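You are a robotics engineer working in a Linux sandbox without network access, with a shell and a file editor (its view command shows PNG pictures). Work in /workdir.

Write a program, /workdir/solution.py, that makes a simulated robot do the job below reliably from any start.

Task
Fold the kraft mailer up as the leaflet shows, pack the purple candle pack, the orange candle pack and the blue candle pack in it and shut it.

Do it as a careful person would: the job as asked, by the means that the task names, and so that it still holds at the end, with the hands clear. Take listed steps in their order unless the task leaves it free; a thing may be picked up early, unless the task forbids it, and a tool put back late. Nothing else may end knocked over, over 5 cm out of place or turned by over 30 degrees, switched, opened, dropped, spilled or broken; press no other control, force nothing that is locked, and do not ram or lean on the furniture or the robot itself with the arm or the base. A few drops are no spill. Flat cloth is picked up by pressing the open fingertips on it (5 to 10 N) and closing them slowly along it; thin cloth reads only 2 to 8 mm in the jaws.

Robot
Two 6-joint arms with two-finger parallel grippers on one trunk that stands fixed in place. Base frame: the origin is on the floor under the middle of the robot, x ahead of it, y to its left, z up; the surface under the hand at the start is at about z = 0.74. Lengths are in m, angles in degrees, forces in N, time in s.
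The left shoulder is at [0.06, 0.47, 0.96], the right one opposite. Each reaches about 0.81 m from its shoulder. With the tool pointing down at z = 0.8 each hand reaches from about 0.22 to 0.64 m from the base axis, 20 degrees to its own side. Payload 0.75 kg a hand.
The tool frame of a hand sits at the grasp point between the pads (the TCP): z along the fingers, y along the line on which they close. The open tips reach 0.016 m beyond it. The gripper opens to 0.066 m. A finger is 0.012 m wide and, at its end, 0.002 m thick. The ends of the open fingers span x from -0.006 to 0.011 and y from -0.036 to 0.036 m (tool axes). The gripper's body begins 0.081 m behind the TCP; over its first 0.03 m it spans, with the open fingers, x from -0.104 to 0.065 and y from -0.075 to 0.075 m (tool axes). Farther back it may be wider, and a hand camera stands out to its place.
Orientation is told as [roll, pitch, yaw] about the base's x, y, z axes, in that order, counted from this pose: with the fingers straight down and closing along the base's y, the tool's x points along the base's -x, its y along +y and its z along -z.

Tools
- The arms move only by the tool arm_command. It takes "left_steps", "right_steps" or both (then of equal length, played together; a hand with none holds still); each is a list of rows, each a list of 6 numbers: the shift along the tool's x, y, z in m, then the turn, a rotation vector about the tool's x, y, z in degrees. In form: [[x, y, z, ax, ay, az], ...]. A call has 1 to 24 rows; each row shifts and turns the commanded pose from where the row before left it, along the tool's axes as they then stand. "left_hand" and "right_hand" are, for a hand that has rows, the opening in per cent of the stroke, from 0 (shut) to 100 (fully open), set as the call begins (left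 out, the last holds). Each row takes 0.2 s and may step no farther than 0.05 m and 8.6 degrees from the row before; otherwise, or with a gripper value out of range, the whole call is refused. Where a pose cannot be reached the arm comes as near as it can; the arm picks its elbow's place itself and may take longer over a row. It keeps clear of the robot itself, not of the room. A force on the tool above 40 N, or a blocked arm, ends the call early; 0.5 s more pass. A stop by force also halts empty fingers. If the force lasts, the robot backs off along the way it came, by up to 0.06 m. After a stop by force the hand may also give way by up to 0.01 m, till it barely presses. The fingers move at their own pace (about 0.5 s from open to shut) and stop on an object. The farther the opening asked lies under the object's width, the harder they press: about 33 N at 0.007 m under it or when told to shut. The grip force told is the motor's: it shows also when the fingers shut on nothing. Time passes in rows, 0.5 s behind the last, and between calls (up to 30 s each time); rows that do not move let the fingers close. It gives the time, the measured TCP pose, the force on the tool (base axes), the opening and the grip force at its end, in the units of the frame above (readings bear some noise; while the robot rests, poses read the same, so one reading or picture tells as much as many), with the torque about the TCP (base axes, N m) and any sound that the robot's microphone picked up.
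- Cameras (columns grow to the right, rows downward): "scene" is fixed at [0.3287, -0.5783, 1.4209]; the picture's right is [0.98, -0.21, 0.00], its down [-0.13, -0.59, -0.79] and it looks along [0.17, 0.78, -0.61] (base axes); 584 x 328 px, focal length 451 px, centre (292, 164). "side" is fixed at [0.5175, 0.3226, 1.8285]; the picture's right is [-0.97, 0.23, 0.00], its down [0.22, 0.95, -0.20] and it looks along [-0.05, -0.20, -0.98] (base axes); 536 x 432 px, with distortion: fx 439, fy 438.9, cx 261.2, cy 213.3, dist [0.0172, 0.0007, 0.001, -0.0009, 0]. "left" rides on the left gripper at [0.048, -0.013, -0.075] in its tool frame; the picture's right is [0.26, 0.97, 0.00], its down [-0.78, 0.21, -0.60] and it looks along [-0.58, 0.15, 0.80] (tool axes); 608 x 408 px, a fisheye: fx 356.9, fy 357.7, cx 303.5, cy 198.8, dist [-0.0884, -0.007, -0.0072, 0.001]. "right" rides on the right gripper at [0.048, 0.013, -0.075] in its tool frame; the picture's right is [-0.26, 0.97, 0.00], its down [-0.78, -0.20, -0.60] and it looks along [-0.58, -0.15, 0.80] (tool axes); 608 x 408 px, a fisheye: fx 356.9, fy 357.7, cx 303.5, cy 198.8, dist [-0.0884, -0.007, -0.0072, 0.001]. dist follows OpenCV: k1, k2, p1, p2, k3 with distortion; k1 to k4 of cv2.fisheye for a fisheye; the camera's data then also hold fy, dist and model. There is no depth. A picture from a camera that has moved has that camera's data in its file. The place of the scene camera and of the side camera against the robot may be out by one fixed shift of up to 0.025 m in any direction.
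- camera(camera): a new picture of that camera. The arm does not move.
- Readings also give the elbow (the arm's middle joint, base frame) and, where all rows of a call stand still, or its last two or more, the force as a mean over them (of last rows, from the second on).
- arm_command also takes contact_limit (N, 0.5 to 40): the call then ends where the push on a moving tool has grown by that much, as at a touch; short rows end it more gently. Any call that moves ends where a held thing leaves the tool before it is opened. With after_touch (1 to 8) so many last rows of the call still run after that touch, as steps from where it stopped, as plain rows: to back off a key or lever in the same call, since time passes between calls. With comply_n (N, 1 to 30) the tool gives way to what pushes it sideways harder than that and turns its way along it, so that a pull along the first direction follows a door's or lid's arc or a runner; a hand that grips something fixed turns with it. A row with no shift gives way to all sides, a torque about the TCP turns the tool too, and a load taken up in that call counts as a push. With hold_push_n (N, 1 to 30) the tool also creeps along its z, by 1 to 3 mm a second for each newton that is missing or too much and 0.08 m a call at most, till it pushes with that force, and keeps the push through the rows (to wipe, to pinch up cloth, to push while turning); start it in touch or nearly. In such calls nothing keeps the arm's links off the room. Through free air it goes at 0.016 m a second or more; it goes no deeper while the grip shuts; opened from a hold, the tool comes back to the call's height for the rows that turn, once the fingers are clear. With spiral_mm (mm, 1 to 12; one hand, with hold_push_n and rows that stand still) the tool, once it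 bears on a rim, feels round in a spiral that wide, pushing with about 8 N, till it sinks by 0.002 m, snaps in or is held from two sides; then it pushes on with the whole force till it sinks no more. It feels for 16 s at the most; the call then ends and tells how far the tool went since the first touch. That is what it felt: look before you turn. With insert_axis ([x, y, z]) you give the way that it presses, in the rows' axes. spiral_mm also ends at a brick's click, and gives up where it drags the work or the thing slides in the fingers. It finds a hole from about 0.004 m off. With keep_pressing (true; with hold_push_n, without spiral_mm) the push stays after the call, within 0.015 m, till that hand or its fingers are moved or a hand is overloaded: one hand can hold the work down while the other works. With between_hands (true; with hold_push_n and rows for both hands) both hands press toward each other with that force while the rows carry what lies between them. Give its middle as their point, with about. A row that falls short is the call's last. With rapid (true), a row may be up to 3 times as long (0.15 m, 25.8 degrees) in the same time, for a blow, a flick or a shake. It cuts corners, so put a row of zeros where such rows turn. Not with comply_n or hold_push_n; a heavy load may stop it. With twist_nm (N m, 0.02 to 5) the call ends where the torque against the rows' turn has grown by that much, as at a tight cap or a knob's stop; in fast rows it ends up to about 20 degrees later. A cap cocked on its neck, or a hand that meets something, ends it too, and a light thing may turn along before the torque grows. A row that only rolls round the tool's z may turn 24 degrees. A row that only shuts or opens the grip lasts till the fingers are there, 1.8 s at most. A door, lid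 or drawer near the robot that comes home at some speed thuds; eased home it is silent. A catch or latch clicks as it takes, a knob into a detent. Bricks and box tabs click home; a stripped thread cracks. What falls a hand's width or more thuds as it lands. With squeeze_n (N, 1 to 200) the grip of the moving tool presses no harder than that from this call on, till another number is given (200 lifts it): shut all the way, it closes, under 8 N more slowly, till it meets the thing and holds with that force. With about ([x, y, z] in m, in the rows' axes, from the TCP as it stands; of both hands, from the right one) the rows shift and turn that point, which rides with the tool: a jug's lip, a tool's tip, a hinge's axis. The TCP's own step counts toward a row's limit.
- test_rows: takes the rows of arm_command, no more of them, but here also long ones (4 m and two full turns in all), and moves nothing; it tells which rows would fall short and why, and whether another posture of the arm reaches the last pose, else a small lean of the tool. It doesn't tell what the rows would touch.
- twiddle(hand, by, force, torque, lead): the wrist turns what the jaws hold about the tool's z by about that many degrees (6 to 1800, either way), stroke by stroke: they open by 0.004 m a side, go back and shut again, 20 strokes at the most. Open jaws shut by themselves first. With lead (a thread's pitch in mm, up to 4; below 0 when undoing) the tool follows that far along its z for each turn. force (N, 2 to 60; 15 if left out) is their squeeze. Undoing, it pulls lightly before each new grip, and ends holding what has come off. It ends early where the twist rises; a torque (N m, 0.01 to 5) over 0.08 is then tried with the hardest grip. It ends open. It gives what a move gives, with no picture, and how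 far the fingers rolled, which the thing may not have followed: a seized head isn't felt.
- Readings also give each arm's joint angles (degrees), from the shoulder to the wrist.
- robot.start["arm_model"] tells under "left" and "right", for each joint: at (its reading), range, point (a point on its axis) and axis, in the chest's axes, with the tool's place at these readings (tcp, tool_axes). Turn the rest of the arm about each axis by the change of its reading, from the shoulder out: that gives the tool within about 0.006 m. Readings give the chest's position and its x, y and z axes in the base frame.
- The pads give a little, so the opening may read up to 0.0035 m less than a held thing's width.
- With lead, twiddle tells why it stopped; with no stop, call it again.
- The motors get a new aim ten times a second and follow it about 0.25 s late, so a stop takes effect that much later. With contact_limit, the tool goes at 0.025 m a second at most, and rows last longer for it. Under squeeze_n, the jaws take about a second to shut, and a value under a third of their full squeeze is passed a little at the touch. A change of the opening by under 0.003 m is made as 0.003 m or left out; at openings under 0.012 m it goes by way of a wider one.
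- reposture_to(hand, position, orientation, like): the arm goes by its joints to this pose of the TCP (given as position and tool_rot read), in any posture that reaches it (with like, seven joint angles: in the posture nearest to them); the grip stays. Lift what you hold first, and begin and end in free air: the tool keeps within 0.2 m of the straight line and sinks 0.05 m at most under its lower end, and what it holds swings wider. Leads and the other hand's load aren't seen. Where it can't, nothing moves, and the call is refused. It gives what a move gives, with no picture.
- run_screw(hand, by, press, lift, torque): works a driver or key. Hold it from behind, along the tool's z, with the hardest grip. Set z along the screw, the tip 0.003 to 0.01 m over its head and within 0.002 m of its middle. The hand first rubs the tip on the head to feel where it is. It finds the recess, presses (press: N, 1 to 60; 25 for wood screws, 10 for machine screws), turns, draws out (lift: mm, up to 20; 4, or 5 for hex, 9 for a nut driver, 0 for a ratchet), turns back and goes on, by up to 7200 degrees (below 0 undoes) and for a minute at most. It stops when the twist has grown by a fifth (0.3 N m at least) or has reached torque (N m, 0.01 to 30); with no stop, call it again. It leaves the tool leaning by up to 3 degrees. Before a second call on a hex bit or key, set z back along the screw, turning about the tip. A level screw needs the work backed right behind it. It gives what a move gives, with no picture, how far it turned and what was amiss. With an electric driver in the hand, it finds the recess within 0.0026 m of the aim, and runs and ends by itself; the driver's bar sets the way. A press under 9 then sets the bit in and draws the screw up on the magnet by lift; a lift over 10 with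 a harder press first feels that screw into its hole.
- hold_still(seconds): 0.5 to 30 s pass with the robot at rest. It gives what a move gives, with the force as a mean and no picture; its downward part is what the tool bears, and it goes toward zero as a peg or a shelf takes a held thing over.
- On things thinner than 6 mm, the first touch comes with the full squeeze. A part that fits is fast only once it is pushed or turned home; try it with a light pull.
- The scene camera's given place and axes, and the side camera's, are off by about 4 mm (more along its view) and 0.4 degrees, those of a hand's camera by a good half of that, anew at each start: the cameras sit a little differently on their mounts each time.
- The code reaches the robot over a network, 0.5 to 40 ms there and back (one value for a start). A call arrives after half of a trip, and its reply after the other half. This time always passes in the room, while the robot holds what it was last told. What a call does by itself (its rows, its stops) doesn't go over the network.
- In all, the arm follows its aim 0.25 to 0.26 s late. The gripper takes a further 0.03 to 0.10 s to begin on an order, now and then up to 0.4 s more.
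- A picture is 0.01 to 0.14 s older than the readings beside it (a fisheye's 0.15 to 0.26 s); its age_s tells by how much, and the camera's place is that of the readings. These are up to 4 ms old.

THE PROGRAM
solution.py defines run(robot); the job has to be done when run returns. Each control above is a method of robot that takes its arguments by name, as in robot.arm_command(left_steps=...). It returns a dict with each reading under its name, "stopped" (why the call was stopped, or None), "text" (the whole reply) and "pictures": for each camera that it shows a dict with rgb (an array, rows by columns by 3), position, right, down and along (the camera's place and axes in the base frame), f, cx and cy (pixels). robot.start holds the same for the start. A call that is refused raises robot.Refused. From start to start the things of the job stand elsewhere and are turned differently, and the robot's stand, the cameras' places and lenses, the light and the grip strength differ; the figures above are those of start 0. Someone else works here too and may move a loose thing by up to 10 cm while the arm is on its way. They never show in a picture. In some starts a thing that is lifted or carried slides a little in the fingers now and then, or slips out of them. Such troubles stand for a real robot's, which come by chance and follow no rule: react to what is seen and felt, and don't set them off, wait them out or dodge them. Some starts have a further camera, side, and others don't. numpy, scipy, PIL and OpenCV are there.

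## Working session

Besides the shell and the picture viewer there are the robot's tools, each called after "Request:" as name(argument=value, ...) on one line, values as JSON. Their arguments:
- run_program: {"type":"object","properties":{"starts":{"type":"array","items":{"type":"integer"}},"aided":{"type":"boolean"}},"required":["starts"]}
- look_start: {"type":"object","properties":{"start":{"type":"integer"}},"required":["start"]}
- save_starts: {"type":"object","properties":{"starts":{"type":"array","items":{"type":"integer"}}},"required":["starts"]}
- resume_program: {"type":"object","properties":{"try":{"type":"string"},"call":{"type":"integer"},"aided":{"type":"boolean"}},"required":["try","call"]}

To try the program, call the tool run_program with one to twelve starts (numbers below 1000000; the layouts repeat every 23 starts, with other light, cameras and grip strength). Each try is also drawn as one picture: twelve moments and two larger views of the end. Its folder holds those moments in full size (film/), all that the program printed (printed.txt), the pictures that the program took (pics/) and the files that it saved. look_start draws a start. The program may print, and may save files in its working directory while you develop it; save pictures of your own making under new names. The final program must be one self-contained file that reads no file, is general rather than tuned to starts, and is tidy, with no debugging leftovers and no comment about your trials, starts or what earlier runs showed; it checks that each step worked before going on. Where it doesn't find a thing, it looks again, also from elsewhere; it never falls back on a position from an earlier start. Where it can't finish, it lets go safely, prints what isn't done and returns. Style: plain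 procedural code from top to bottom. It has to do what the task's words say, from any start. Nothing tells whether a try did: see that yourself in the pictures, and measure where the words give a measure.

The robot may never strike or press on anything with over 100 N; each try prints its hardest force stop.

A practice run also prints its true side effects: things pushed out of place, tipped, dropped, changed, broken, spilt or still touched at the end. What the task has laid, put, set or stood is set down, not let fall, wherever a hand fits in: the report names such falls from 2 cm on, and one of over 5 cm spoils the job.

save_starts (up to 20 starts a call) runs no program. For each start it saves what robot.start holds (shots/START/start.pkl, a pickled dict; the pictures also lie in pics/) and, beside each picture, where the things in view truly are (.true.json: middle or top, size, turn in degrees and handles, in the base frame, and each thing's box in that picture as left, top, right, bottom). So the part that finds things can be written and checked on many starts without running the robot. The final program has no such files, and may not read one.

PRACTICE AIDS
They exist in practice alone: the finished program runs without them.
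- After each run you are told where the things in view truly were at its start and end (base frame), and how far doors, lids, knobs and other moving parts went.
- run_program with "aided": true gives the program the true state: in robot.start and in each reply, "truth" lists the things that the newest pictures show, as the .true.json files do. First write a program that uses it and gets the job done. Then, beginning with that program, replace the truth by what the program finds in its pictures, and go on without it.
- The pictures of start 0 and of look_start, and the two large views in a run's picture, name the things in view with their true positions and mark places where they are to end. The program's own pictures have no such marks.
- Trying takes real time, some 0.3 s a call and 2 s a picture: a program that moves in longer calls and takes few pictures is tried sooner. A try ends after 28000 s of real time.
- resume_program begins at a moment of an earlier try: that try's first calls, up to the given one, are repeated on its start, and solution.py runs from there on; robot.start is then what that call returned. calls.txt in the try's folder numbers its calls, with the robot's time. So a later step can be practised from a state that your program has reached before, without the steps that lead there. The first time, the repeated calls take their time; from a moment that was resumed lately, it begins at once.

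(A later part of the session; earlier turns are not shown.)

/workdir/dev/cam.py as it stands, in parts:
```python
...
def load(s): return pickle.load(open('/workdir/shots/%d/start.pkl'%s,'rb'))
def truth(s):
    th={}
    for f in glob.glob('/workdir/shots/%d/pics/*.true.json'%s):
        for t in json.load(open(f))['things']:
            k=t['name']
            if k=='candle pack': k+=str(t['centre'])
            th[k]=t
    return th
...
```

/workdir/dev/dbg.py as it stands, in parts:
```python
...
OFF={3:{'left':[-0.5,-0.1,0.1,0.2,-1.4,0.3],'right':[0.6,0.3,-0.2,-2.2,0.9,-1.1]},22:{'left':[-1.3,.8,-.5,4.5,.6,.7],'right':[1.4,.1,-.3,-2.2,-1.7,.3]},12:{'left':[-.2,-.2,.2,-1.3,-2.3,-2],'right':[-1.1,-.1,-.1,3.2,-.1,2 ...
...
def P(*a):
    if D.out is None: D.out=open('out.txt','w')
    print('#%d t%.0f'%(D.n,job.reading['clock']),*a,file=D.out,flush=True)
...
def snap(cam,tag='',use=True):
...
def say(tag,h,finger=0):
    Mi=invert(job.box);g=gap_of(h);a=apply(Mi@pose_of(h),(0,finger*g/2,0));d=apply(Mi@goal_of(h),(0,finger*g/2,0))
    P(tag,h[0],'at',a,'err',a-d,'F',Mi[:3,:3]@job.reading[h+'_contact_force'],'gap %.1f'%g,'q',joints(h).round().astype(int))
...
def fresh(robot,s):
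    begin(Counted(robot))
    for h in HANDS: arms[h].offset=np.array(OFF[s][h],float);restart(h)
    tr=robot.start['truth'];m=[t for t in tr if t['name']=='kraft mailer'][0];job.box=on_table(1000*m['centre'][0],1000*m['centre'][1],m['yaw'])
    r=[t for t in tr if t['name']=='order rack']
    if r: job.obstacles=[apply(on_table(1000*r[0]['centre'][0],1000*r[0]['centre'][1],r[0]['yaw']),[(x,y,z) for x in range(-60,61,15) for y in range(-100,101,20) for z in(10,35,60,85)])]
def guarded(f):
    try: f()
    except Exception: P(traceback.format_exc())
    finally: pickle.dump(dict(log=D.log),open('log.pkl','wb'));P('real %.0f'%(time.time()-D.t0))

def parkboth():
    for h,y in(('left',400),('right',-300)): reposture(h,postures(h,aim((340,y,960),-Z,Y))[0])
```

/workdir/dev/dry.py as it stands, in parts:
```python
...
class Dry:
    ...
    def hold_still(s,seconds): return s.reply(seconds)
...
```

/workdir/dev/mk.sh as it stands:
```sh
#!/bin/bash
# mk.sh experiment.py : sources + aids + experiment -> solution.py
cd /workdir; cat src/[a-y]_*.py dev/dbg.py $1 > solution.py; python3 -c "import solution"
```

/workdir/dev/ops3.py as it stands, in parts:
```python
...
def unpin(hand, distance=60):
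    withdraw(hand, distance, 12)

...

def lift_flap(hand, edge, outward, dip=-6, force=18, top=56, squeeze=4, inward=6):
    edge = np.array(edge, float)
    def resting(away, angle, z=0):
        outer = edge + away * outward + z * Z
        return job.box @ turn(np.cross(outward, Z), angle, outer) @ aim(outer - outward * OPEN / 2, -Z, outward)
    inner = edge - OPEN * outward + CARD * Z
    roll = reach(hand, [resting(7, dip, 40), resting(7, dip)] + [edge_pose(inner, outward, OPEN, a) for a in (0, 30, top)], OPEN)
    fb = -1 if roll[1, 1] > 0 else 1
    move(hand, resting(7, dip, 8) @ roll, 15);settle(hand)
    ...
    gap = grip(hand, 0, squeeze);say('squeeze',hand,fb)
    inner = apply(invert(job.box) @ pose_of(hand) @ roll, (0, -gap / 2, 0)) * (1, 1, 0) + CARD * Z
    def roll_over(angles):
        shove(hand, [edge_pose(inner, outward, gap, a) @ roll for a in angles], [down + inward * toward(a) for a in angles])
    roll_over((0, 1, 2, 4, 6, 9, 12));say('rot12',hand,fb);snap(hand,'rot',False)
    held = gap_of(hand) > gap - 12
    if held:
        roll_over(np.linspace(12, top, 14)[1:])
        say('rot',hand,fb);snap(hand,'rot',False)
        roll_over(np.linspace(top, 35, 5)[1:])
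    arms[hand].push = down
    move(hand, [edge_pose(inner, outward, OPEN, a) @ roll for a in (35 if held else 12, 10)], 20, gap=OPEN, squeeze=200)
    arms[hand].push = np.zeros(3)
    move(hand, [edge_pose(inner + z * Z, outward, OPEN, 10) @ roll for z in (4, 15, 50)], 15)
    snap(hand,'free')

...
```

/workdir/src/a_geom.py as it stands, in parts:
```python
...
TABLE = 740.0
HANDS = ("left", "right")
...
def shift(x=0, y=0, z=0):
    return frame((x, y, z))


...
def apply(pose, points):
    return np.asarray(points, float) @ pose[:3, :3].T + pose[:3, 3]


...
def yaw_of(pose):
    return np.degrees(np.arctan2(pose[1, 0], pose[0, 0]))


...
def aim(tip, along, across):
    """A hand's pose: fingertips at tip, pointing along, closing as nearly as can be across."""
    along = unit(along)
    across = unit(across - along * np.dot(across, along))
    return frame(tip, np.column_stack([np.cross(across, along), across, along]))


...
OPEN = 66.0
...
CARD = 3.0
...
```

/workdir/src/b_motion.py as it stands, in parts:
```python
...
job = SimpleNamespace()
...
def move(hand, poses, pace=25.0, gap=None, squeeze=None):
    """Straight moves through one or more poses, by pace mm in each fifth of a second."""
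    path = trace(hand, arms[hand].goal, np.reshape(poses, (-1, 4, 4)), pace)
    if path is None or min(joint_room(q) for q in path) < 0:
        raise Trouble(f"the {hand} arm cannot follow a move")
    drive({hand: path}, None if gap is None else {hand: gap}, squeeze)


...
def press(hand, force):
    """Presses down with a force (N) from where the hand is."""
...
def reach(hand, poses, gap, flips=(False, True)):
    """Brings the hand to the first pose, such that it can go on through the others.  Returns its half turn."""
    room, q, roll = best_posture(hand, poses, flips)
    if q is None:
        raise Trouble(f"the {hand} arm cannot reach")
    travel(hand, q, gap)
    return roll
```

```bash
cd /workdir && python3 - <<'EOF'
import re
s=open('dev/ops3.py').read()
s=s.replace("def lift_flap(hand, edge, outward, dip=-6, force=18, top=56, squeeze=4, inward=6):","def lift_flap(hand, edge, outward, dip=-6, force=18, top=56, squeeze=4, inward=6, hold=0):")
s=s.replace("""        say('rot',hand,fb);snap(hand,'rot',False)
        roll_over(np.linspace(top, 35""","""        say('rot',hand,fb);snap(hand,'rot',False)
        if hold: job.reading = job.robot.hold_still(seconds=hold);snap(hand,'held',False)
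        roll_over(np.linspace(top, 35""")
open('dev/ops3.py','w').write(s)
EOF
cat > dev/e12.py <<'EOF'

KEY={(362,38):3}
def run(robot):
    m=[t for t in robot.start['truth'] if t['name']=='kraft mailer'][0]['centre']
    s=[k for k in range(23) if np.allclose([t for t in __import__('json').load(open('/workdir/shots/%d/pics/000_side.true.json'%k))['things'] if t['name']=='kraft mailer'][0]['centre'],m,atol=.002)][0] if 0 else None
    s=min(OFF_XY,key=lambda k:np.hypot(OFF_XY[k][0]-m[0],OFF_XY[k][1]-m[1]))
    OFF.setdefault(s,{h:[0]*6 for h in HANDS})
    fresh(robot,s);P('start',s);guarded(go)
def go():
    parkboth()
    done=0
    for hand,name,edge,out in (('left','left wing',(-149,184,0),-X),('left','left back ear',(-149,81,0),-X),('right','right wing',(149,184,0),X),('right','right back ear',(149,81,0),X),('left','left front ear',(-149,-81,0),-X)):
        if apply(job.box,edge)[0]<320: continue
        try: lift_flap(hand,edge,out,hold=12)
        except Trouble as t: P(name,t);continue
        if job.folds.get(name,0)>15: break
EOF
python3 - <<'EOF'
import sys;sys.path.insert(0,'/workdir/dev');import cam
d={s:[round(v,3) for v in cam.truth(s)['kraft mailer']['centre'][:2]] for s in range(23)}
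open('/workdir/dev/dbg.py','a').write('OFF_XY=%r\n'%d);print(d)
EOF
dev/mk.sh "dev/ops3.py dev/ops4.py dev/e12.py"; for s in 12 22 5 7; do python3 dev/dry.py $s | cut -c1-120 | grep -v "^#.* \[" | head -8; done
```

```text
{0: [0.428, 0.267], 1: [0.422, 0.154], 2: [0.355, 0.121], 3: [0.362, 0.038], 4: [0.423, 0.273], 5: [0.409, 0.261], 6: [0.365, 0.181], 7: [0.334, 0.185], 8: [0.355, 0.211], 9: [0.378, 0.242], 10: [0.437, 0.205], 11: [0.357, 0.204], 12: [0.398, 0.108], 13: [0.425, 0.197], 14: [0.46, 0.298], 15: [0.384, 0.218], 16: [0.347, 0.079], 17: [0.441, 0.218], 18: [0.335, 0.27], 19: [0.431, 0.234], 20: [0.415, 0.248], 21: [0.338, 0.256], 22: [0.385, 0.007]}
#0 t0 start 12
#0 t0 reposture left
#1 t3 reposture right
#2 t6 left wing the left arm cannot reach
#2 t6 left back ear the left arm cannot reach
#2 t6 right wing the right arm cannot reach
#2 t6 right back ear the right arm cannot reach
#2 t6 real 0
#0 t0 start 22
#0 t0 reposture left
#1 t3 reposture right
#2 t6 left wing the left arm cannot reach
#2 t6 left back ear the left arm cannot reach
#2 t6 right wing the right arm cannot reach
#2 t6 right back ear the right arm cannot reach
#2 t6 real 0
#0 t0 start 5
#0 t0 reposture left
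#1 t3 reposture right
#13 t22 left wing the left arm cannot follow a move
#32 t55 right wing the right arm cannot reach
#32 t55 right back ear the right arm cannot reach
#32 t55 real 2

#0 t0 start 7
#0 t0 reposture left
#1 t3 reposture right
#2 t6 left wing the left arm cannot reach
#21 t39 right wing the right arm cannot reach
#21 t39 right back ear the right arm cannot reach
#21 t39 real 1
```

```bash
cd /workdir && grep -n "def drag" -A32 dev/ops1.py; cat dev/e6.py | head -30; cat dev/vis.py; cat dev/t5.py; cat dev/cam.py
```

```text
35:def drag(hand, spot, by):
36-    a = job.box @ aim((*spot, CARD - 1), -Z, X)
37-    b = shift(*by) @ a
38-    roll = reach(hand, [shift(z=30) @ a, a, b], OPEN)
39-    move(hand, a @ roll, 10); press(hand, 12);say('drag',hand); move(hand, b @ roll, 20); unpin(hand)
40-    job.box = shift(*by) @ job.box
41-
42-def on_panel(name, folds, hold, box=None):
43-    return (job.box if box is None else box) @ panel_frame(name, {**job.folds, **folds}) @ hold

def run(robot):
    resume(robot,'026_start3/mark_a.pkl');guarded(go)
def scoop_pose(edge,outward,r,z,tilt,gap):
    along=-sin(tilt)*outward-cos(tilt)*Z;up=-cos(tilt)*outward+sin(tilt)*Z
    return job.box@aim(np.array(edge)+r*outward+z*Z+up*gap/2,along,up)
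def go():
    h='left'
    pin('right',60,0,-20,42,22)
    edge=(-INNER_EDGE,0,0);o=-X
    for tilt,f,depth in((45,8,10),(45,15,10),(30,8,8),(52,8,12)):
        S=lambda r,z:scoop_pose(edge,o,r,z,tilt,20)
        roll=reach(h,[S(8,30),S(8,0),S(-10,0),S(-15,25)],20);fb=-1 if roll[1,1]>0 else 1
        move(h,S(8,1)@roll,10);press(h,f);say('down %d %d'%(tilt,f),h,fb)
        for r in (-2,-depth):
            move(h,S(r,1)@roll,4);say('in',h,fb)
        snap(h,'in',False)
        arms[h].push*=0;move(h,[S(-depth+2,4)@roll,S(-depth,20)@roll],5);say('up',h,fb);snap(h,'up',False)
        move(h,[S(15,20)@roll,S(15,40)@roll]);snap('scene')
from lib import *
from cam import *
from scipy import ndimage as ndi
HALF=[(0,-108.3),(5.5,-109.8),(9.5,-113.6),None,(12,-119),(99,-119),None,(102,-117.7),(127,-115.7),(149,-101.5),(149,-61),(145.5,-57.3),None,(151,-55.3),(169,-55.3),None,(172,-51.7),(239.3,-48),(239.3,-39),None,(239.3,-16),(239.3,16),None,(239.3,39),(239.3,48),(172,51.7),None,(169,55.3),(151,55.3),None,(145.5,57.3),(149,61),(149,101.5),(127,115.7),(108,117.3),None,(110,126.5),(125,138),(137,151),(149,168),(149,199.5),(95,219.5),None,(88,229),(88,266),(84.5,277),(77,283),(70,284.5),(0,284.5)]
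TH=.003
def outline(half=None,ds=4):
    half=half or HALF;P=[];N=[]
    for a,b in zip(half,half[1:]):
        if a is None or b is None: continue
        a=np.array(a,float);b=np.array(b,float);L=np.linalg.norm(b-a);t=(b-a)/L;n=max(1,int(L/ds))
        for i in range(n):
            for s in(1,-1):
                P.append((a+(b-a)*(i+.5)/n)*[s,1]);N.append([t[1]*s,-t[0]])
    return np.c_[np.array(P)/1000,np.zeros(len(P))],np.c_[np.array(N),np.zeros(len(P))]
def campose(p):
    R=np.array([p['right'],p['down'],p['along']]).T;u,_,v=np.linalg.svd(R);return T(p['position'],u@v)
def withpose(p,C):
    q=dict(p);q['position']=C[:3,3];q['right'],q['down'],q['along']=C[:3,:3].T;return q
def feat(rgb):
    f=cv2.GaussianBlur(rgb.astype(np.float32),(0,0),.8)
    return np.log(f[...,0]+6)-.5*np.log(f[...,2]+6)-.5*np.log(f[...,1]+6),f.mean(2)
def step(C,d): return C@T(d[:3],rv(d[3:]))
def pnp(pic,C,half=None,ranges=(45,35,25,16,10,6,4,3,3),dbg=None):
    """C: camera pose in the blank's frame"""
    P0,N=outline(half);k,g=feat(pic['rgb']);H,W=k.shape
    bright=np.percentile(g,80);bad=ndi.binary_dilation(ndi.binary_opening(g<.5*bright,iterations=3),iterations=3).astype(np.float32)
    for rg in ranges:
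        P=P0.copy();P[:,2]=np.where(((C[:3,3]-P)*N).sum(1)>0,0,TH)
        q=withpose(pic,C);uv=project(q,P);tn=project(q,P+.001*np.cross([0,0,1],N))-uv
        n=np.c_[tn[:,1],-tn[:,0]];n/=np.linalg.norm(n,axis=1)[:,None];n*=np.sign(((project(q,P+.001*N)-uv)*n).sum(1))[:,None]
        s=np.arange(-rg-4,rg+4.1,.5);X=(uv[:,None]+s[None,:,None]*n[:,None]).astype(np.float32)
        K=cv2.remap(k,X[...,0],X[...,1],cv2.INTER_LINEAR);B=cv2.remap(bad,X[...,0],X[...,1],cv2.INTER_LINEAR,borderValue=1)
        G=-ndi.gaussian_filter1d(K,2.5,axis=1,order=1)*(ndi.maximum_filter1d(B,7,axis=1)<.1)
        Gw=G*np.exp(-.5*(s/rg)**2);Gw[:,:8]=0;Gw[:,-8:]=0
        j=Gw.argmax(1).clip(1,len(s)-2);i=np.arange(len(j));a,b,c=G[i,j-1],G[i,j],G[i,j+1]
        good=(b>.018)&(b>=a*.97)&(b>=c*.97)&(a>0)&(c>0)&(((P-C[:3,3])@C[:3,2])>.02)
        e=s[j]+.5*np.clip(.5*(a-c)/(a-2*b+c-1e-9),-1,1)
        J=np.stack([((project(withpose(pic,step(C,d)),P)-uv)*n).sum(1)/1e-5 for d in np.eye(6)*1e-5],1)
        J,e=J[good],e[good]
        if len(e)<15: return C,None
        pr=np.diag(1/np.array([.02]*3+[.1]*3)**2)*(max(1,rg/3)**2*4 if rg>5 else .3)
        d=np.zeros(6)
        for it in range(8):
            r=e-J@d;w=1/(1+(r/max(.6,rg/5))**2);A=(J.T*w)@J+pr;d=np.linalg.solve(A,(J.T*w)@e)
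        C=step(C,d)
    if dbg is not None:
        im=pic['rgb'].copy()
        for u,gd in zip(uv,good):
            if 0<=u[0]<W and 0<=u[1]<H: im[int(u[1]+.5)%H,int(u[0]+.5)%W]=(0,0,255) if gd else (255,0,0)
        dbg.append(im)
    vis=(B[:,len(s)//2]<.1).sum()
    return C,dict(n=int((abs(r)<1.5).sum()),vis=int(vis),rms=float(np.sqrt((w*r*r).sum()/w.sum())),cov=np.linalg.inv(A))
def montage(ims,f,cols=3,scale=1):
    ims=[cv2.resize(i,None,fx=scale,fy=scale,interpolation=cv2.INTER_AREA if scale<1 else cv2.INTER_CUBIC) for i in ims]
    h=max(i.shape[0] for i in ims);w=max(i.shape[1] for i in ims);rows=-(-len(ims)//cols)
    W=np.zeros((h*rows,w*cols,3),np.uint8)
    for k,i in enumerate(ims): W[h*(k//cols):h*(k//cols)+i.shape[0],w*(k%cols):w*(k%cols)+i.shape[1]]=i
    cv2.imwrite(f,W[...,::-1])
from vis import *
from scipy.optimize import least_squares
out=pickle.load(open('/tmp/res2.pkl','rb'))
def grav(h,q):
    M,J,pts,ax=fk(h,q,True)
    ms=[(0.8,pts[1]*.3+pts[2]*.7,2),(.7,(pts[2]+pts[3])/2,4),(.3,pts[3]+.04*M[:3,2],5),(.6,pts[3]+.11*M[:3,2]-.015*M[:3,0],6)]
    return np.array([sum(np.cross(p-pts[j],[0,0,-9.81*m])@ax[j] for m,p,k in ms if j<k) for j in range(6)])
for st in out:
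    M=mailer(load(st)['truth']) if 0 else T(truth(st)['kraft mailer']['centre'][:2]+[.74],Rz(truth(st)['kraft mailer']['yaw']))
    for h in('left','right'):
        O=[o for o in out[st] if o[0]==h]
        G=[grav(h,o[1]) for o in O];L=[np.linalg.cholesky(np.linalg.inv(o[5]['cov']*.3+np.diag([.0004]*3+[.002]*3)**2)).T for o in O]
        def f(x,mode,show=False):
            r=[];E=[]
            for o,g,l in zip(O,G,L):
                q=ik(h,o[2]);dq=x[:6].copy()
                if mode>=1: dq+=x[12:18]*g
                if mode>=2: dq+=x[18:24]*np.tanh(g/.05)
                if mode>=3: dq+=x[24:30]*np.sign(ik(h,o[6])-q)
                A=fk(h,q+dq);X=np.linalg.inv(o[2])@o[3]@T(x[6:9],rv(x[9:12]))
                D=np.linalg.inv(M@T([x[30],x[31],0],rv([0,0,x[32]]))@o[4])@A@X;d=np.r_[D[:3,3],Rot.from_matrix(D[:3,:3]).as_rotvec()];r.append(l@d)
                E.append((M@T([x[30],x[31],0],rv([0,0,x[32]]))@o[4]@np.linalg.inv(X))[:3,3]-A[:3,3])
            if show: return np.array(E)*1000
            return np.r_[np.concatenate(r),x[:6]/.03,x[6:9]/.003,x[9:12]/.005,x[12:18]/.02,x[18:30]/.01,x[30:32]/.0004,x[32]/.004]
        for mode in range(4):
            s=least_squares(f,np.zeros(33),args=(mode,),loss='soft_l1',x_scale=.01);x=s.x
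            print(st,h,mode,round(s.cost),len(O),np.sqrt((f(x,mode,True)**2).mean(0)).round(1),'off',np.degrees(x[:6]).round(1),*((('cam',(x[6:9]*1000).round(1),np.degrees(x[9:12]).round(1)),) if mode==0 else ('',)),np.degrees(x[12:12+6*mode]).round(2).tolist())
import numpy as np, cv2, json, pickle, glob
def project(pic,P):
    P=np.asarray(P,float)
    d=P-np.array(pic['position'])
    R=np.array([pic['right'],pic['down'],pic['along']])
    c=d@R.T
    x,y=c[...,0]/c[...,2],c[...,1]/c[...,2]
    k=pic.get('dist');m=pic.get('model')
    if m=='fisheye':
        r=np.hypot(c[...,0],c[...,1])+1e-12;t=np.arctan2(r,c[...,2])
        td=t*(1+k[0]*t**2+k[1]*t**4+k[2]*t**6+k[3]*t**8)
        x,y=c[...,0]/r*td,c[...,1]/r*td
    elif k is not None:
        r2=x*x+y*y;g=1+k[0]*r2+k[1]*r2**2+k[4]*r2**3
        x,y=x*g+2*k[2]*x*y+k[3]*(r2+2*x*x),y*g+k[2]*(r2+2*y*y)+2*k[3]*x*y
    return np.stack([pic['f']*x+pic['cx'],pic.get('fy',pic['f'])*y+pic['cy']],-1)
def ray(pic,uv):
    uv=np.asarray(uv,float).reshape(-1,1,2)
    K=np.array([[pic['f'],0,pic['cx']],[0,pic.get('fy',pic['f']),pic['cy']],[0,0,1]])
    k=pic.get('dist')
    if pic.get('model')=='fisheye': n=cv2.fisheye.undistortPoints(uv,K,np.array(k))
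    else: n=cv2.undistortPoints(uv,K,np.array(k if k is not None else [0.]*5))
    n=n.reshape(-1,2)
    R=np.array([pic['right'],pic['down'],pic['along']])
    d=np.c_[n,np.ones(len(n))]@R
    return d/np.linalg.norm(d,axis=1)[:,None]
def tri(obs):
    A=np.zeros((3,3));b=np.zeros(3)
    for pic,uv in obs:
        d=ray(pic,uv)[0];M=np.eye(3)-np.outer(d,d);A+=M;b+=M@np.array(pic['position'])
    return np.linalg.solve(A,b)
def load(s): return pickle.load(open('/workdir/shots/%d/start.pkl'%s,'rb'))
def truth(s):
    th={}
    for f in glob.glob('/workdir/shots/%d/pics/*.true.json'%s):
        for t in json.load(open(f))['things']:
            k=t['name']
            if k=='candle pack': k+=str(t['centre'])
            th[k]=t
    return th
def loadpic(f):
    p=json.load(open(f[:-4]+'.json')); p['rgb']=cv2.imread(f)[...,::-1].copy(); return p
def rect(pic,c,yaw,x0,x1,y0,y1,res,z=0.743):
    X,Y=np.meshgrid(np.arange(x0,x1,res),np.arange(y1,y0,-res))
    a=np.radians(yaw)
    P=np.stack([c[0]+X*np.cos(a)-Y*np.sin(a),c[1]+X*np.sin(a)+Y*np.cos(a),0*X+z],-1)
    uv=project(pic,P).astype(np.float32)
    return cv2.remap(pic['rgb'],uv[...,0],uv[...,1],cv2.INTER_CUBIC)
```

```bash
cd /workdir && cat > dev/e12.py <<'EOF'

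def drag(hand, spot, by):
    a = job.box @ aim((*spot, CARD - 1), -Z, X)
    b = shift(*by) @ a
    roll = reach(hand, [shift(z=30) @ a, a, b], OPEN)
    move(hand, a @ roll, 10); press(hand, 12);say('drag',hand); move(hand, b @ roll, 20); unpin(hand)
    job.box = shift(*by) @ job.box
def run(robot):
    m=[t for t in robot.start['truth'] if t['name']=='kraft mailer'][0]['centre']
    s=min(OFF_XY,key=lambda k:np.hypot(OFF_XY[k][0]-m[0],OFF_XY[k][1]-m[1]))
    OFF.setdefault(s,{h:[0]*6 for h in HANDS})
    fresh(robot,s);P('start',s,yaw_of(job.box));guarded(go)
def go():
    parkboth()
    by=np.array([385,240,TABLE])-job.box[:3,3]
    if np.linalg.norm(by)>50: drag('left',(-40,40),by);snap('side')
    for hand,name,edge,out in (('left','left back ear',(-149,81,0),-X),('left','left wing',(-149,184,0),-X),('left','left front ear',(-149,-81,0),-X)):
        if apply(job.box,edge)[0]<305: continue
        try: lift_flap(hand,edge,out,hold=12)
        except Trouble as t: P(name,t);continue
        if job.folds.get(name,0)>15: break
EOF
dev/mk.sh "dev/ops3.py dev/ops4.py dev/e12.py"; for s in 3 12 22 5 7; do python3 dev/dry.py $s | cut -c1-120 | grep -v "^#.* \[" | grep -v " l at"| head -8; done
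```

```text
#0 t0 start 3 -51.0
#0 t0 reposture left
#1 t3 reposture right
#48 t82 real 3

#0 t0 start 12 -59.00000000000001
#0 t0 reposture left
#1 t3 reposture right
#48 t80 real 3

#0 t0 start 22 -55.0
#0 t0 reposture left
#1 t3 reposture right
#48 t81 real 3

#0 t0 start 5 -59.99999999999999
#0 t0 reposture left
#1 t3 reposture right
#33 t56 left wing the left arm cannot follow a move
#33 t56 real 2

#0 t0 start 7 -109.0
#0 t0 reposture left
#1 t3 reposture right
#29 t47 left wing the left arm cannot reach
#48 t80 real 3
```

Request:
run_program(starts=[3,12,22,5,7], aided=true)

```text
start 3: the program ran to its end; ended at 54 s after 30 calls; force stops 0; side effects: none; picture: runs/041_start3/film.png
truly, at the start (base frame, m): kraft mailer middle [0.362, 0.038, 0.741], turned -51.0 degrees; candle pack middle [0.321, -0.263, 0.787], turned -179.0 degrees; kraft mailer inside top [0.365, 0.041, 0.743], turned -51.0 degrees; candle pack middle [0.322, -0.327, 0.787], turned -179.0 degrees; candle pack middle [0.324, -0.391, 0.787], turned -179.0 degrees; kraft mailer front wall middle [0.295, -0.016, 0.741], turned to 0.0 degrees (shut 90.0, open 0.0); order rack middle [0.322, -0.327, 0.756], turned -179.0 degrees; kraft mailer left front ear middle [0.218, 0.08, 0.741], turned to -0.0 degrees (shut 90.0, open 0.0); kraft mailer right front ear middle [0.374, -0.112, 0.741], turned to -0.0 degrees (shut 90.0, open 0.0); kraft mailer left outer wall middle [0.277, 0.144, 0.741], turned to -0.0 degrees (shut 90.0, open 0.0); red t-shirt middle [0.67, -0.457, 0.767], its own corners (two of the hem, then the upper outer ends) [[0.644, -0.534, 0.745], [0.567, -0.38, 0.745], [0.695, -0.393, 0.745], [0.683, -0.478, 0.745]], the middle of its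 top edge [0.697, -0.39, 0.746], 19% lying open; kraft mailer right outer wall middle [0.448, -0.067, 0.741], turned to -0.0 degrees (shut 90.0, open 0.0); kraft mailer back wall middle [0.43, 0.093, 0.741], turned to -0.0 degrees (shut 90.0, open 0.0); kraft mailer left wall top middle [0.254, 0.171, 0.741], turned to -0.0 degrees (shut 90.0, open 0.0); plastic tray middle [0.65, -0.47, 0.758], turned -90.0 degrees; kraft mailer left back ear middle [0.35, 0.188, 0.741], turned to 0.0 degrees (shut 90.0, open 0.0)
truly, at the end (base frame, m): kraft mailer middle [0.374, 0.128, 0.742], turned -54.0 degrees; candle pack middle [0.321, -0.263, 0.787], turned -179.0 degrees; kraft mailer inside top [0.377, 0.131, 0.743], turned -54.0 degrees; candle pack middle [0.322, -0.327, 0.787], turned -179.0 degrees; candle pack middle [0.324, -0.391, 0.787], turned -179.0 degrees; kraft mailer left back ear middle [0.371, 0.278, 0.742], turned to 1.7 degrees (shut 90.0, open 0.0); kraft mailer left outer wall middle [0.294, 0.239, 0.742], turned to 0.0 degrees (shut 90.0, open 0.0); kraft mailer left lid wing middle [0.445, 0.322, 0.742], turned to 0.1 degrees (shut 90.0, open 0.0); kraft mailer left wall top middle [0.273, 0.268, 0.742], turned to -0.0 degrees (shut 90.0, open 0.0); kraft mailer left inner wall middle [0.253, 0.297, 0.742], turned to 0.0 degrees (shut 90.0, open 0.0); kraft mailer back wall middle [0.444, 0.179, 0.741], turned to 0.0 degrees (shut 90.0, open 0.0); kraft mailer lid middle [0.513, 0.228, 0.742], turned to 0.0 degrees (shut 90.0, open 0.0); kraft mailer left front ear middle [0.232, 0.179, 0.742], turned to 0.0 degrees (shut 90.0, open 0.0); kraft mailer front wall middle [0.304, 0.078, 0.742], turned to -0.0 degrees (shut 90.0, open 0.0); kraft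 mailer tuck flap middle [0.579, 0.276, 0.742], turned to 0.0 degrees (shut 90.0, open 0.0); order rack middle [0.322, -0.327, 0.756], turned -179.0 degrees
truly, parts that move: kraft mailer front wall turns from 90 (shut) to 0 (open) degrees: 0 at the start, 0 to 0 on the way, -0 at the end; kraft mailer left front ear turns from 90 (shut) to 0 (open) degrees: -0 at the start, -0 to -0 on the way, 0 at the end; kraft mailer right front ear turns from 90 (shut) to 0 (open) degrees: -0 at the start, -0 to -0 on the way, -0 at the end; kraft mailer left outer wall turns from 90 (shut) to 0 (open) degrees: -0 at the start, -0 to -0 on the way, 0 at the end; kraft mailer right outer wall turns from 90 (shut) to 0 (open) degrees: -0 at the start, -0 to -0 on the way, 0 at the end; kraft mailer back wall turns from 90 (shut) to 0 (open) degrees: -0 at the start, -0 to -0 on the way, 0 at the end; kraft mailer left wall top turns from 90 (shut) to 0 (open) degrees: -0 at the start, -0 to -0 on the way, -0 at the end; kraft mailer left back ear turns from 90 (shut) to 0 (open) degrees: 0 at the start, 0 to 16.2 on the way, 1.7 at the end

start 12: the program ran to its end; ended at 50 s after 27 calls; force stops 0; side effects: none; picture: runs/041_start12/film.png
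truly, at the start (base frame, m): kraft mailer middle [0.398, 0.108, 0.741], turned -59.0 degrees; candle pack middle [0.369, -0.212, 0.787], turned -88.0 degrees; kraft mailer inside top [0.401, 0.11, 0.743], turned -59.0 degrees; candle pack middle [0.433, -0.21, 0.787], turned -88.0 degrees; candle pack middle [0.497, -0.209, 0.787], turned -88.0 degrees; order rack middle [0.433, -0.21, 0.756], turned -88.0 degrees; kraft mailer right front ear middle [0.387, -0.042, 0.741], turned to -0.0 degrees (shut 90.0, open 0.0); kraft mailer front wall middle [0.323, 0.064, 0.741], turned to 0.0 degrees (shut 90.0, open 0.0); kraft mailer left front ear middle [0.261, 0.171, 0.741], turned to -0.0 degrees (shut 90.0, open 0.0); kraft mailer left outer wall middle [0.328, 0.225, 0.741], turned to -0.0 degrees (shut 90.0, open 0.0); kraft mailer right inner wall middle [0.503, -0.07, 0.741], turned to 0.0 degrees (shut 90.0, open 0.0); kraft mailer right wall top middle [0.485, -0.04, 0.741], turned to 0.0 degrees (shut 90.0, open 0.0); kraft mailer left wall top middle [0.31, 0.256, 0.741], turned to -0.0 degrees (shut 90.0, open 0.0); kraft mailer right outer wall middle [0.467, -0.009, 0.741], turned to -0.0 degrees (shut 90.0, open 0.0); kraft mailer back wall middle [0.472, 0.152, 0.741], turned to -0.0 degrees (shut 90.0, open 0.0); kraft mailer left back ear middle [0.408, 0.258, 0.741], turned to 0.0 degrees (shut 90.0, open 0.0)
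truly, at the end (base frame, m): kraft mailer middle [0.39, 0.184, 0.742], turned -62.0 degrees; candle pack middle [0.369, -0.212, 0.787], turned -88.0 degrees; kraft mailer inside top [0.393, 0.186, 0.743], turned -62.0 degrees; candle pack middle [0.433, -0.21, 0.787], turned -88.0 degrees; candle pack middle [0.497, -0.209, 0.787], turned -88.0 degrees; kraft mailer left back ear middle [0.406, 0.333, 0.742], turned to 0.9 degrees (shut 90.0, open 0.0); kraft mailer left outer wall middle [0.325, 0.303, 0.742], turned to 0.0 degrees (shut 90.0, open 0.0); kraft mailer left lid wing middle [0.485, 0.368, 0.742], turned to 0.0 degrees (shut 90.0, open 0.0); kraft mailer left wall top middle [0.308, 0.335, 0.742], turned to 0.0 degrees (shut 90.0, open 0.0); kraft mailer left inner wall middle [0.291, 0.366, 0.742], turned to 0.0 degrees (shut 90.0, open 0.0); kraft mailer back wall middle [0.466, 0.225, 0.742], turned to -0.0 degrees (shut 90.0, open 0.0); kraft mailer lid middle [0.541, 0.266, 0.742], turned to 0.0 degrees (shut 90.0, open 0.0); kraft mailer left front ear middle [0.256, 0.252, 0.742], turned to 0.0 degrees (shut 90.0, open 0.0); kraft mailer front wall middle [0.314, 0.143, 0.742], turned to -0.0 degrees (shut 90.0, open 0.0); kraft mailer tuck flap middle [0.612, 0.304, 0.742], turned to 0.0 degrees (shut 90.0, open 0.0); kraft mailer right back ear middle [0.524, 0.116, 0.742], turned to 0.1 degrees (shut 90.0, open 0.0)
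truly, parts that move: kraft mailer right front ear turns from 90 (shut) to 0 (open) degrees: -0 at the start, -0 to -0 on the way, -0 at the end; kraft mailer front wall turns from 90 (shut) to 0 (open) degrees: 0 at the start, 0 to 0 on the way, -0 at the end; kraft mailer left front ear turns from 90 (shut) to 0 (open) degrees: -0 at the start, -0 to -0 on the way, 0 at the end; kraft mailer left outer wall turns from 90 (shut) to 0 (open) degrees: -0 at the start, -0 to -0 on the way, 0 at the end; kraft mailer right inner wall turns from 90 (shut) to 0 (open) degrees: 0 at the start, 0 to 0 on the way, 0 at the end; kraft mailer right wall top turns from 90 (shut) to 0 (open) degrees: 0 at the start, 0 to 0 on the way, 0 at the end; kraft mailer left wall top turns from 90 (shut) to 0 (open) degrees: -0 at the start, -0 to -0 on the way, 0 at the end; kraft mailer right outer wall turns from 90 (shut) to 0 (open) degrees: -0 at the start, -0 to -0 on the way, 0 at the end

start 22: the program ran to its end; ended at 40 s after 24 calls; force stops 0; side effects: none; picture: runs/041_start22/film.png
truly, at the start (base frame, m): kraft mailer middle [0.385, 0.007, 0.741], turned -55.0 degrees; candle pack middle [0.293, -0.28, 0.787], turned -102.0 degrees; kraft mailer inside top [0.389, 0.009, 0.743], turned -55.0 degrees; candle pack middle [0.355, -0.292, 0.787], turned -102.0 degrees; candle pack middle [0.418, -0.305, 0.787], turned -102.0 degrees; order rack middle [0.355, -0.292, 0.756], turned -102.0 degrees; kraft mailer front wall middle [0.314, -0.043, 0.741], turned to 0.0 degrees (shut 90.0, open 0.0); kraft mailer left outer wall middle [0.308, 0.118, 0.741], turned to -0.0 degrees (shut 90.0, open 0.0); kraft mailer back wall middle [0.456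, 0.056, 0.741], turned to -0.0 degrees (shut 90.0, open 0.0); kraft mailer left front ear middle [0.245, 0.06, 0.741], turned to -0.0 degrees (shut 90.0, open 0.0); kraft mailer left back ear middle [0.384, 0.157, 0.741], turned to 0.0 degrees (shut 90.0, open 0.0); kraft mailer left wall top middle [0.287, 0.148, 0.741], turned to 0.0 degrees (shut 90.0, open 0.0); kraft mailer left inner wall middle [0.267, 0.177, 0.741], turned to 0.0 degrees (shut 90.0, open 0.0); kraft mailer right outer wall middle [0.463, -0.105, 0.741], turned to -0.0 degrees (shut 90.0, open 0.0); kraft mailer right front ear middle [0.386, -0.144, 0.741], turned to -0.0 degrees (shut 90.0, open 0.0); kraft mailer lid middle [0.526, 0.104, 0.741], turned to -0.0 degrees (shut 90.0, open 0.0)
truly, at the end (base frame, m): kraft mailer middle [0.382, 0.102, 0.742], turned -57.0 degrees; candle pack middle [0.293, -0.28, 0.787], turned -102.0 degrees; kraft mailer inside top [0.386, 0.104, 0.743], turned -57.0 degrees; candle pack middle [0.355, -0.292, 0.787], turned -102.0 degrees; candle pack middle [0.418, -0.305, 0.787], turned -102.0 degrees; kraft mailer left back ear middle [0.386, 0.252, 0.742], turned to 0.8 degrees (shut 90.0, open 0.0); kraft mailer left outer wall middle [0.308, 0.216, 0.742], turned to 0.0 degrees (shut 90.0, open 0.0); kraft mailer left lid wing middle [0.463, 0.293, 0.742], turned to 0.1 degrees (shut 90.0, open 0.0); kraft mailer left wall top middle [0.289, 0.246, 0.742], turned to -0.0 degrees (shut 90.0, open 0.0); kraft mailer back wall middle [0.455, 0.149, 0.742], turned to -0.0 degrees (shut 90.0, open 0.0); kraft mailer left inner wall middle [0.27, 0.276, 0.742], turned to 0.0 degrees (shut 90.0, open 0.0); kraft mailer lid middle [0.526, 0.195, 0.742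], turned to 0.0 degrees (shut 90.0, open 0.0); kraft mailer left front ear middle [0.244, 0.16, 0.742], turned to 0.0 degrees (shut 90.0, open 0.0); kraft mailer front wall middle [0.31, 0.055, 0.742], turned to 0.0 degrees (shut 90.0, open 0.0); kraft mailer tuck flap middle [0.594, 0.24, 0.742], turned to 0.0 degrees (shut 90.0, open 0.0); order rack middle [0.355, -0.292, 0.756], turned -102.0 degrees
truly, parts that move: kraft mailer front wall turns from 90 (shut) to 0 (open) degrees: 0 at the start, 0 to 0 on the way, 0 at the end; kraft mailer left outer wall turns from 90 (shut) to 0 (open) degrees: -0 at the start, -0 to -0 on the way, 0 at the end; kraft mailer back wall turns from 90 (shut) to 0 (open) degrees: -0 at the start, -0 to -0 on the way, -0 at the end; kraft mailer left front ear turns from 90 (shut) to 0 (open) degrees: -0 at the start, -0 to -0 on the way, 0 at the end; kraft mailer left back ear turns from 90 (shut) to 0 (open) degrees: 0 at the start, 0 to 0.8 on the way, 0.8 at the end; kraft mailer left wall top turns from 90 (shut) to 0 (open) degrees: 0 at the start, 0 to 0 on the way, -0 at the end; kraft mailer left inner wall turns from 90 (shut) to 0 (open) degrees: 0 at the start, 0 to 0 on the way, 0 at the end; kraft mailer right outer wall turns from 90 (shut) to 0 (open) degrees: -0 at the start, -0 to -0 on the way, 0 at the end

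start 5: the program ran to its end; ended at 43 s after 22 calls; force stops 0; side effects: none; picture: runs/041_start5/film.png
truly, at the start (base frame, m): kraft mailer middle [0.409, 0.261, 0.741], turned -60.0 degrees; candle pack middle [0.294, -0.068, 0.787], turned -105.0 degrees; kraft mailer inside top [0.413, 0.263, 0.743], turned -60.0 degrees; candle pack middle [0.356, -0.086, 0.787], turned -105.0 degrees; candle pack middle [0.418, -0.103, 0.787], turned -105.0 degrees; order rack middle [0.356, -0.086, 0.756], turned -105.0 degrees; kraft mailer front wall middle [0.335, 0.217, 0.741], turned to 0.0 degrees (shut 90.0, open 0.0); kraft mailer right front ear middle [0.398, 0.111, 0.741], turned to -0.0 degrees (shut 90.0, open 0.0); kraft mailer left front ear middle [0.273, 0.325, 0.741], turned to -0.0 degrees (shut 90.0, open 0.0); kraft mailer left outer wall middle [0.341, 0.378, 0.741], turned to -0.0 degrees (shut 90.0, open 0.0); kraft mailer back wall middle [0.484, 0.304, 0.741], turned to -0.0 degrees (shut 90.0, open 0.0); kraft mailer right inner wall middle [0.514, 0.082, 0.741], turned to 0.0 degrees (shut 90.0, open 0.0); kraft mailer right outer wall middle [0.478, 0.143, 0.741], turned to -0.0 degrees (shut 90.0, open 0.0); kraft mailer left wall top middle [0.323, 0.409, 0.741], turned to 0.0 degrees (shut 90.0, open 0.0); kraft mailer right wall top middle [0.496, 0.112, 0.741], turned to 0.0 degrees (shut 90.0, open 0.0); kraft mailer left back ear middle [0.42, 0.411, 0.741], turned to 0.0 degrees (shut 90.0, open 0.0)
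truly, at the end (base frame, m): kraft mailer middle [0.415, 0.243, 0.742], turned -59.0 degrees; candle pack middle [0.294, -0.068, 0.787], turned -105.0 degrees; kraft mailer inside top [0.418, 0.246, 0.743], turned -59.0 degrees; candle pack middle [0.356, -0.086, 0.787], turned -105.0 degrees; candle pack middle [0.418, -0.103, 0.787], turned -105.0 degrees; kraft mailer left back ear middle [0.426, 0.39, 0.754], turned to 31.8 degrees (shut 90.0, open 0.0); kraft mailer left outer wall middle [0.345, 0.36, 0.742], turned to 0.0 degrees (shut 90.0, open 0.0); kraft mailer left lid wing middle [0.502, 0.431, 0.742], turned to 0.1 degrees (shut 90.0, open 0.0); kraft mailer left wall top middle [0.326, 0.391, 0.742], turned to -0.0 degrees (shut 90.0, open 0.0); kraft mailer left inner wall middle [0.308, 0.421, 0.742], turned to -0.0 degrees (shut 90.0, open 0.0); kraft mailer back wall middle [0.489, 0.288, 0.742], turned to -0.0 degrees (shut 90.0, open 0.0); kraft mailer lid middle [0.562, 0.332, 0.742], turned to 0.0 degrees (shut 90.0, open 0.0); kraft mailer left front ear middle [0.278, 0.306, 0.742], turned to 0.0 degrees (shut 90.0, open 0.0); kraft mailer front wall middle [0.341, 0.199, 0.742], turned to -0.0 degrees (shut 90.0, open 0.0); kraft mailer tuck flap middle [0.632, 0.374, 0.742], turned to -0.0 degrees (shut 90.0, open 0.0); kraft mailer right back ear middle [0.552, 0.181, 0.742], turned to 0.0 degrees (shut 90.0, open 0.0)
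truly, parts that move: kraft mailer front wall turns from 90 (shut) to 0 (open) degrees: 0 at the start, 0 to 0 on the way, -0 at the end; kraft mailer right front ear turns from 90 (shut) to 0 (open) degrees: -0 at the start, -0 to -0 on the way, -0 at the end; kraft mailer left front ear turns from 90 (shut) to 0 (open) degrees: -0 at the start, -0 to -0 on the way, 0 at the end; kraft mailer left outer wall turns from 90 (shut) to 0 (open) degrees: -0 at the start, -0 to 0.1 on the way, 0 at the end; kraft mailer back wall turns from 90 (shut) to 0 (open) degrees: -0 at the start, -0 to 0.1 on the way, -0 at the end; kraft mailer right inner wall turns from 90 (shut) to 0 (open) degrees: 0 at the start, 0 to 0 on the way, 0 at the end; kraft mailer right outer wall turns from 90 (shut) to 0 (open) degrees: -0 at the start, -0 to -0 on the way, -0 at the end; kraft mailer left wall top turns from 90 (shut) to 0 (open) degrees: 0 at the start, 0 to 0 on the way, -0 at the end

start 7: the program ran to its end; ended at 52 s after 30 calls; force stops 0; side effects: none; picture: runs/041_start7/film.png
truly, at the start (base frame, m): kraft mailer middle [0.334, 0.185, 0.741], turned -109.0 degrees; candle pack middle [0.306, -0.174, 0.787], turned -79.0 degrees; kraft mailer inside top [0.337, 0.184, 0.743], turned -109.0 degrees; candle pack middle [0.369, -0.162, 0.787], turned -79.0 degrees; candle pack middle [0.432, -0.149, 0.787], turned -79.0 degrees; order rack middle [0.369, -0.162, 0.756], turned -79.0 degrees; kraft mailer right outer wall middle [0.29, 0.056, 0.741], turned to -0.0 degrees (shut 90.0, open 0.0); kraft mailer right back ear middle [0.374, 0.041, 0.741], turned to 0.0 degrees (shut 90.0, open 0.0); kraft mailer back wall middle [0.416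, 0.157, 0.741], turned to -0.0 degrees (shut 90.0, open 0.0); kraft mailer right inner wall middle [0.267, -0.011, 0.741], turned to 0.0 degrees (shut 90.0, open 0.0); kraft mailer right wall top middle [0.278, 0.022, 0.741], turned to 0.0 degrees (shut 90.0, open 0.0); kraft mailer right front ear middle [0.213, 0.095, 0.741], turned to -0.0 degrees (shut 90.0, open 0.0); kraft mailer front wall middle [0.252, 0.213, 0.741], turned to -0.0 degrees (shut 90.0, open 0.0); kraft mailer right lid wing middle [0.459, 0.02, 0.741], turned to 0.0 degrees (shut 90.0, open 0.0); kraft mailer lid middle [0.496, 0.13, 0.741], turned to -0.0 degrees (shut 90.0, open 0.0); kraft mailer left back ear middle [0.454, 0.275, 0.741], turned to 0.0 degrees (shut 90.0, open 0.0)
truly, at the end (base frame, m): kraft mailer middle [0.357, 0.205, 0.741], turned -110.0 degrees; candle pack middle [0.306, -0.174, 0.787], turned -79.0 degrees; kraft mailer inside top [0.36, 0.204, 0.743], turned -110.0 degrees; candle pack middle [0.369, -0.162, 0.787], turned -79.0 degrees; candle pack middle [0.432, -0.149, 0.787], turned -79.0 degrees; kraft mailer left back ear middle [0.477, 0.289, 0.756], turned to 37.5 degrees (shut 90.0, open 0.0); kraft mailer left lid wing middle [0.557, 0.257, 0.742], turned to 0.1 degrees (shut 90.0, open 0.0); kraft mailer left outer wall middle [0.402, 0.334, 0.742], turned to 0.0 degrees (shut 90.0, open 0.0); kraft mailer left wall top middle [0.414, 0.367, 0.742], turned to -0.0 degrees (shut 90.0, open 0.0); kraft mailer left inner wall middle [0.426, 0.401, 0.742], turned to 0.0 degrees (shut 90.0, open 0.0); kraft mailer back wall middle [0.438, 0.176, 0.741], turned to -0.0 degrees (shut 90.0, open 0.0); kraft mailer lid middle [0.518, 0.148, 0.742], turned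 to 0.0 degrees (shut 90.0, open 0.0); kraft mailer left front ear middle [0.318, 0.351, 0.742], turned to 0.0 degrees (shut 90.0, open 0.0); kraft mailer tuck flap middle [0.595, 0.121, 0.742], turned to 0.0 degrees (shut 90.0, open 0.0); kraft mailer front wall middle [0.275, 0.234, 0.742], turned to 0.0 degrees (shut 90.0, open 0.0); kraft mailer right back ear middle [0.396, 0.06, 0.742], turned to 0.0 degrees (shut 90.0, open 0.0)
truly, parts that move: kraft mailer right outer wall turns from 90 (shut) to 0 (open) degrees: -0 at the start, -0 to -0 on the way, 0 at the end; kraft mailer right back ear turns from 90 (shut) to 0 (open) degrees: 0 at the start, 0 to 0 on the way, 0 at the end; kraft mailer back wall turns from 90 (shut) to 0 (open) degrees: -0 at the start, -0 to -0 on the way, -0 at the end; kraft mailer right inner wall turns from 90 (shut) to 0 (open) degrees: 0 at the start, 0 to 0 on the way, 0 at the end; kraft mailer right wall top turns from 90 (shut) to 0 (open) degrees: 0 at the start, 0 to 0 on the way, 0 at the end; kraft mailer right front ear turns from 90 (shut) to 0 (open) degrees: -0 at the start, -0 to -0 on the way, -0 at the end; kraft mailer front wall turns from 90 (shut) to 0 (open) degrees: -0 at the start, -0 to -0 on the way, 0 at the end; kraft mailer right lid wing turns from 90 (shut) to 0 (open) degrees: 0 at the start, 0 to 0 on the way, 0 at the end
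```

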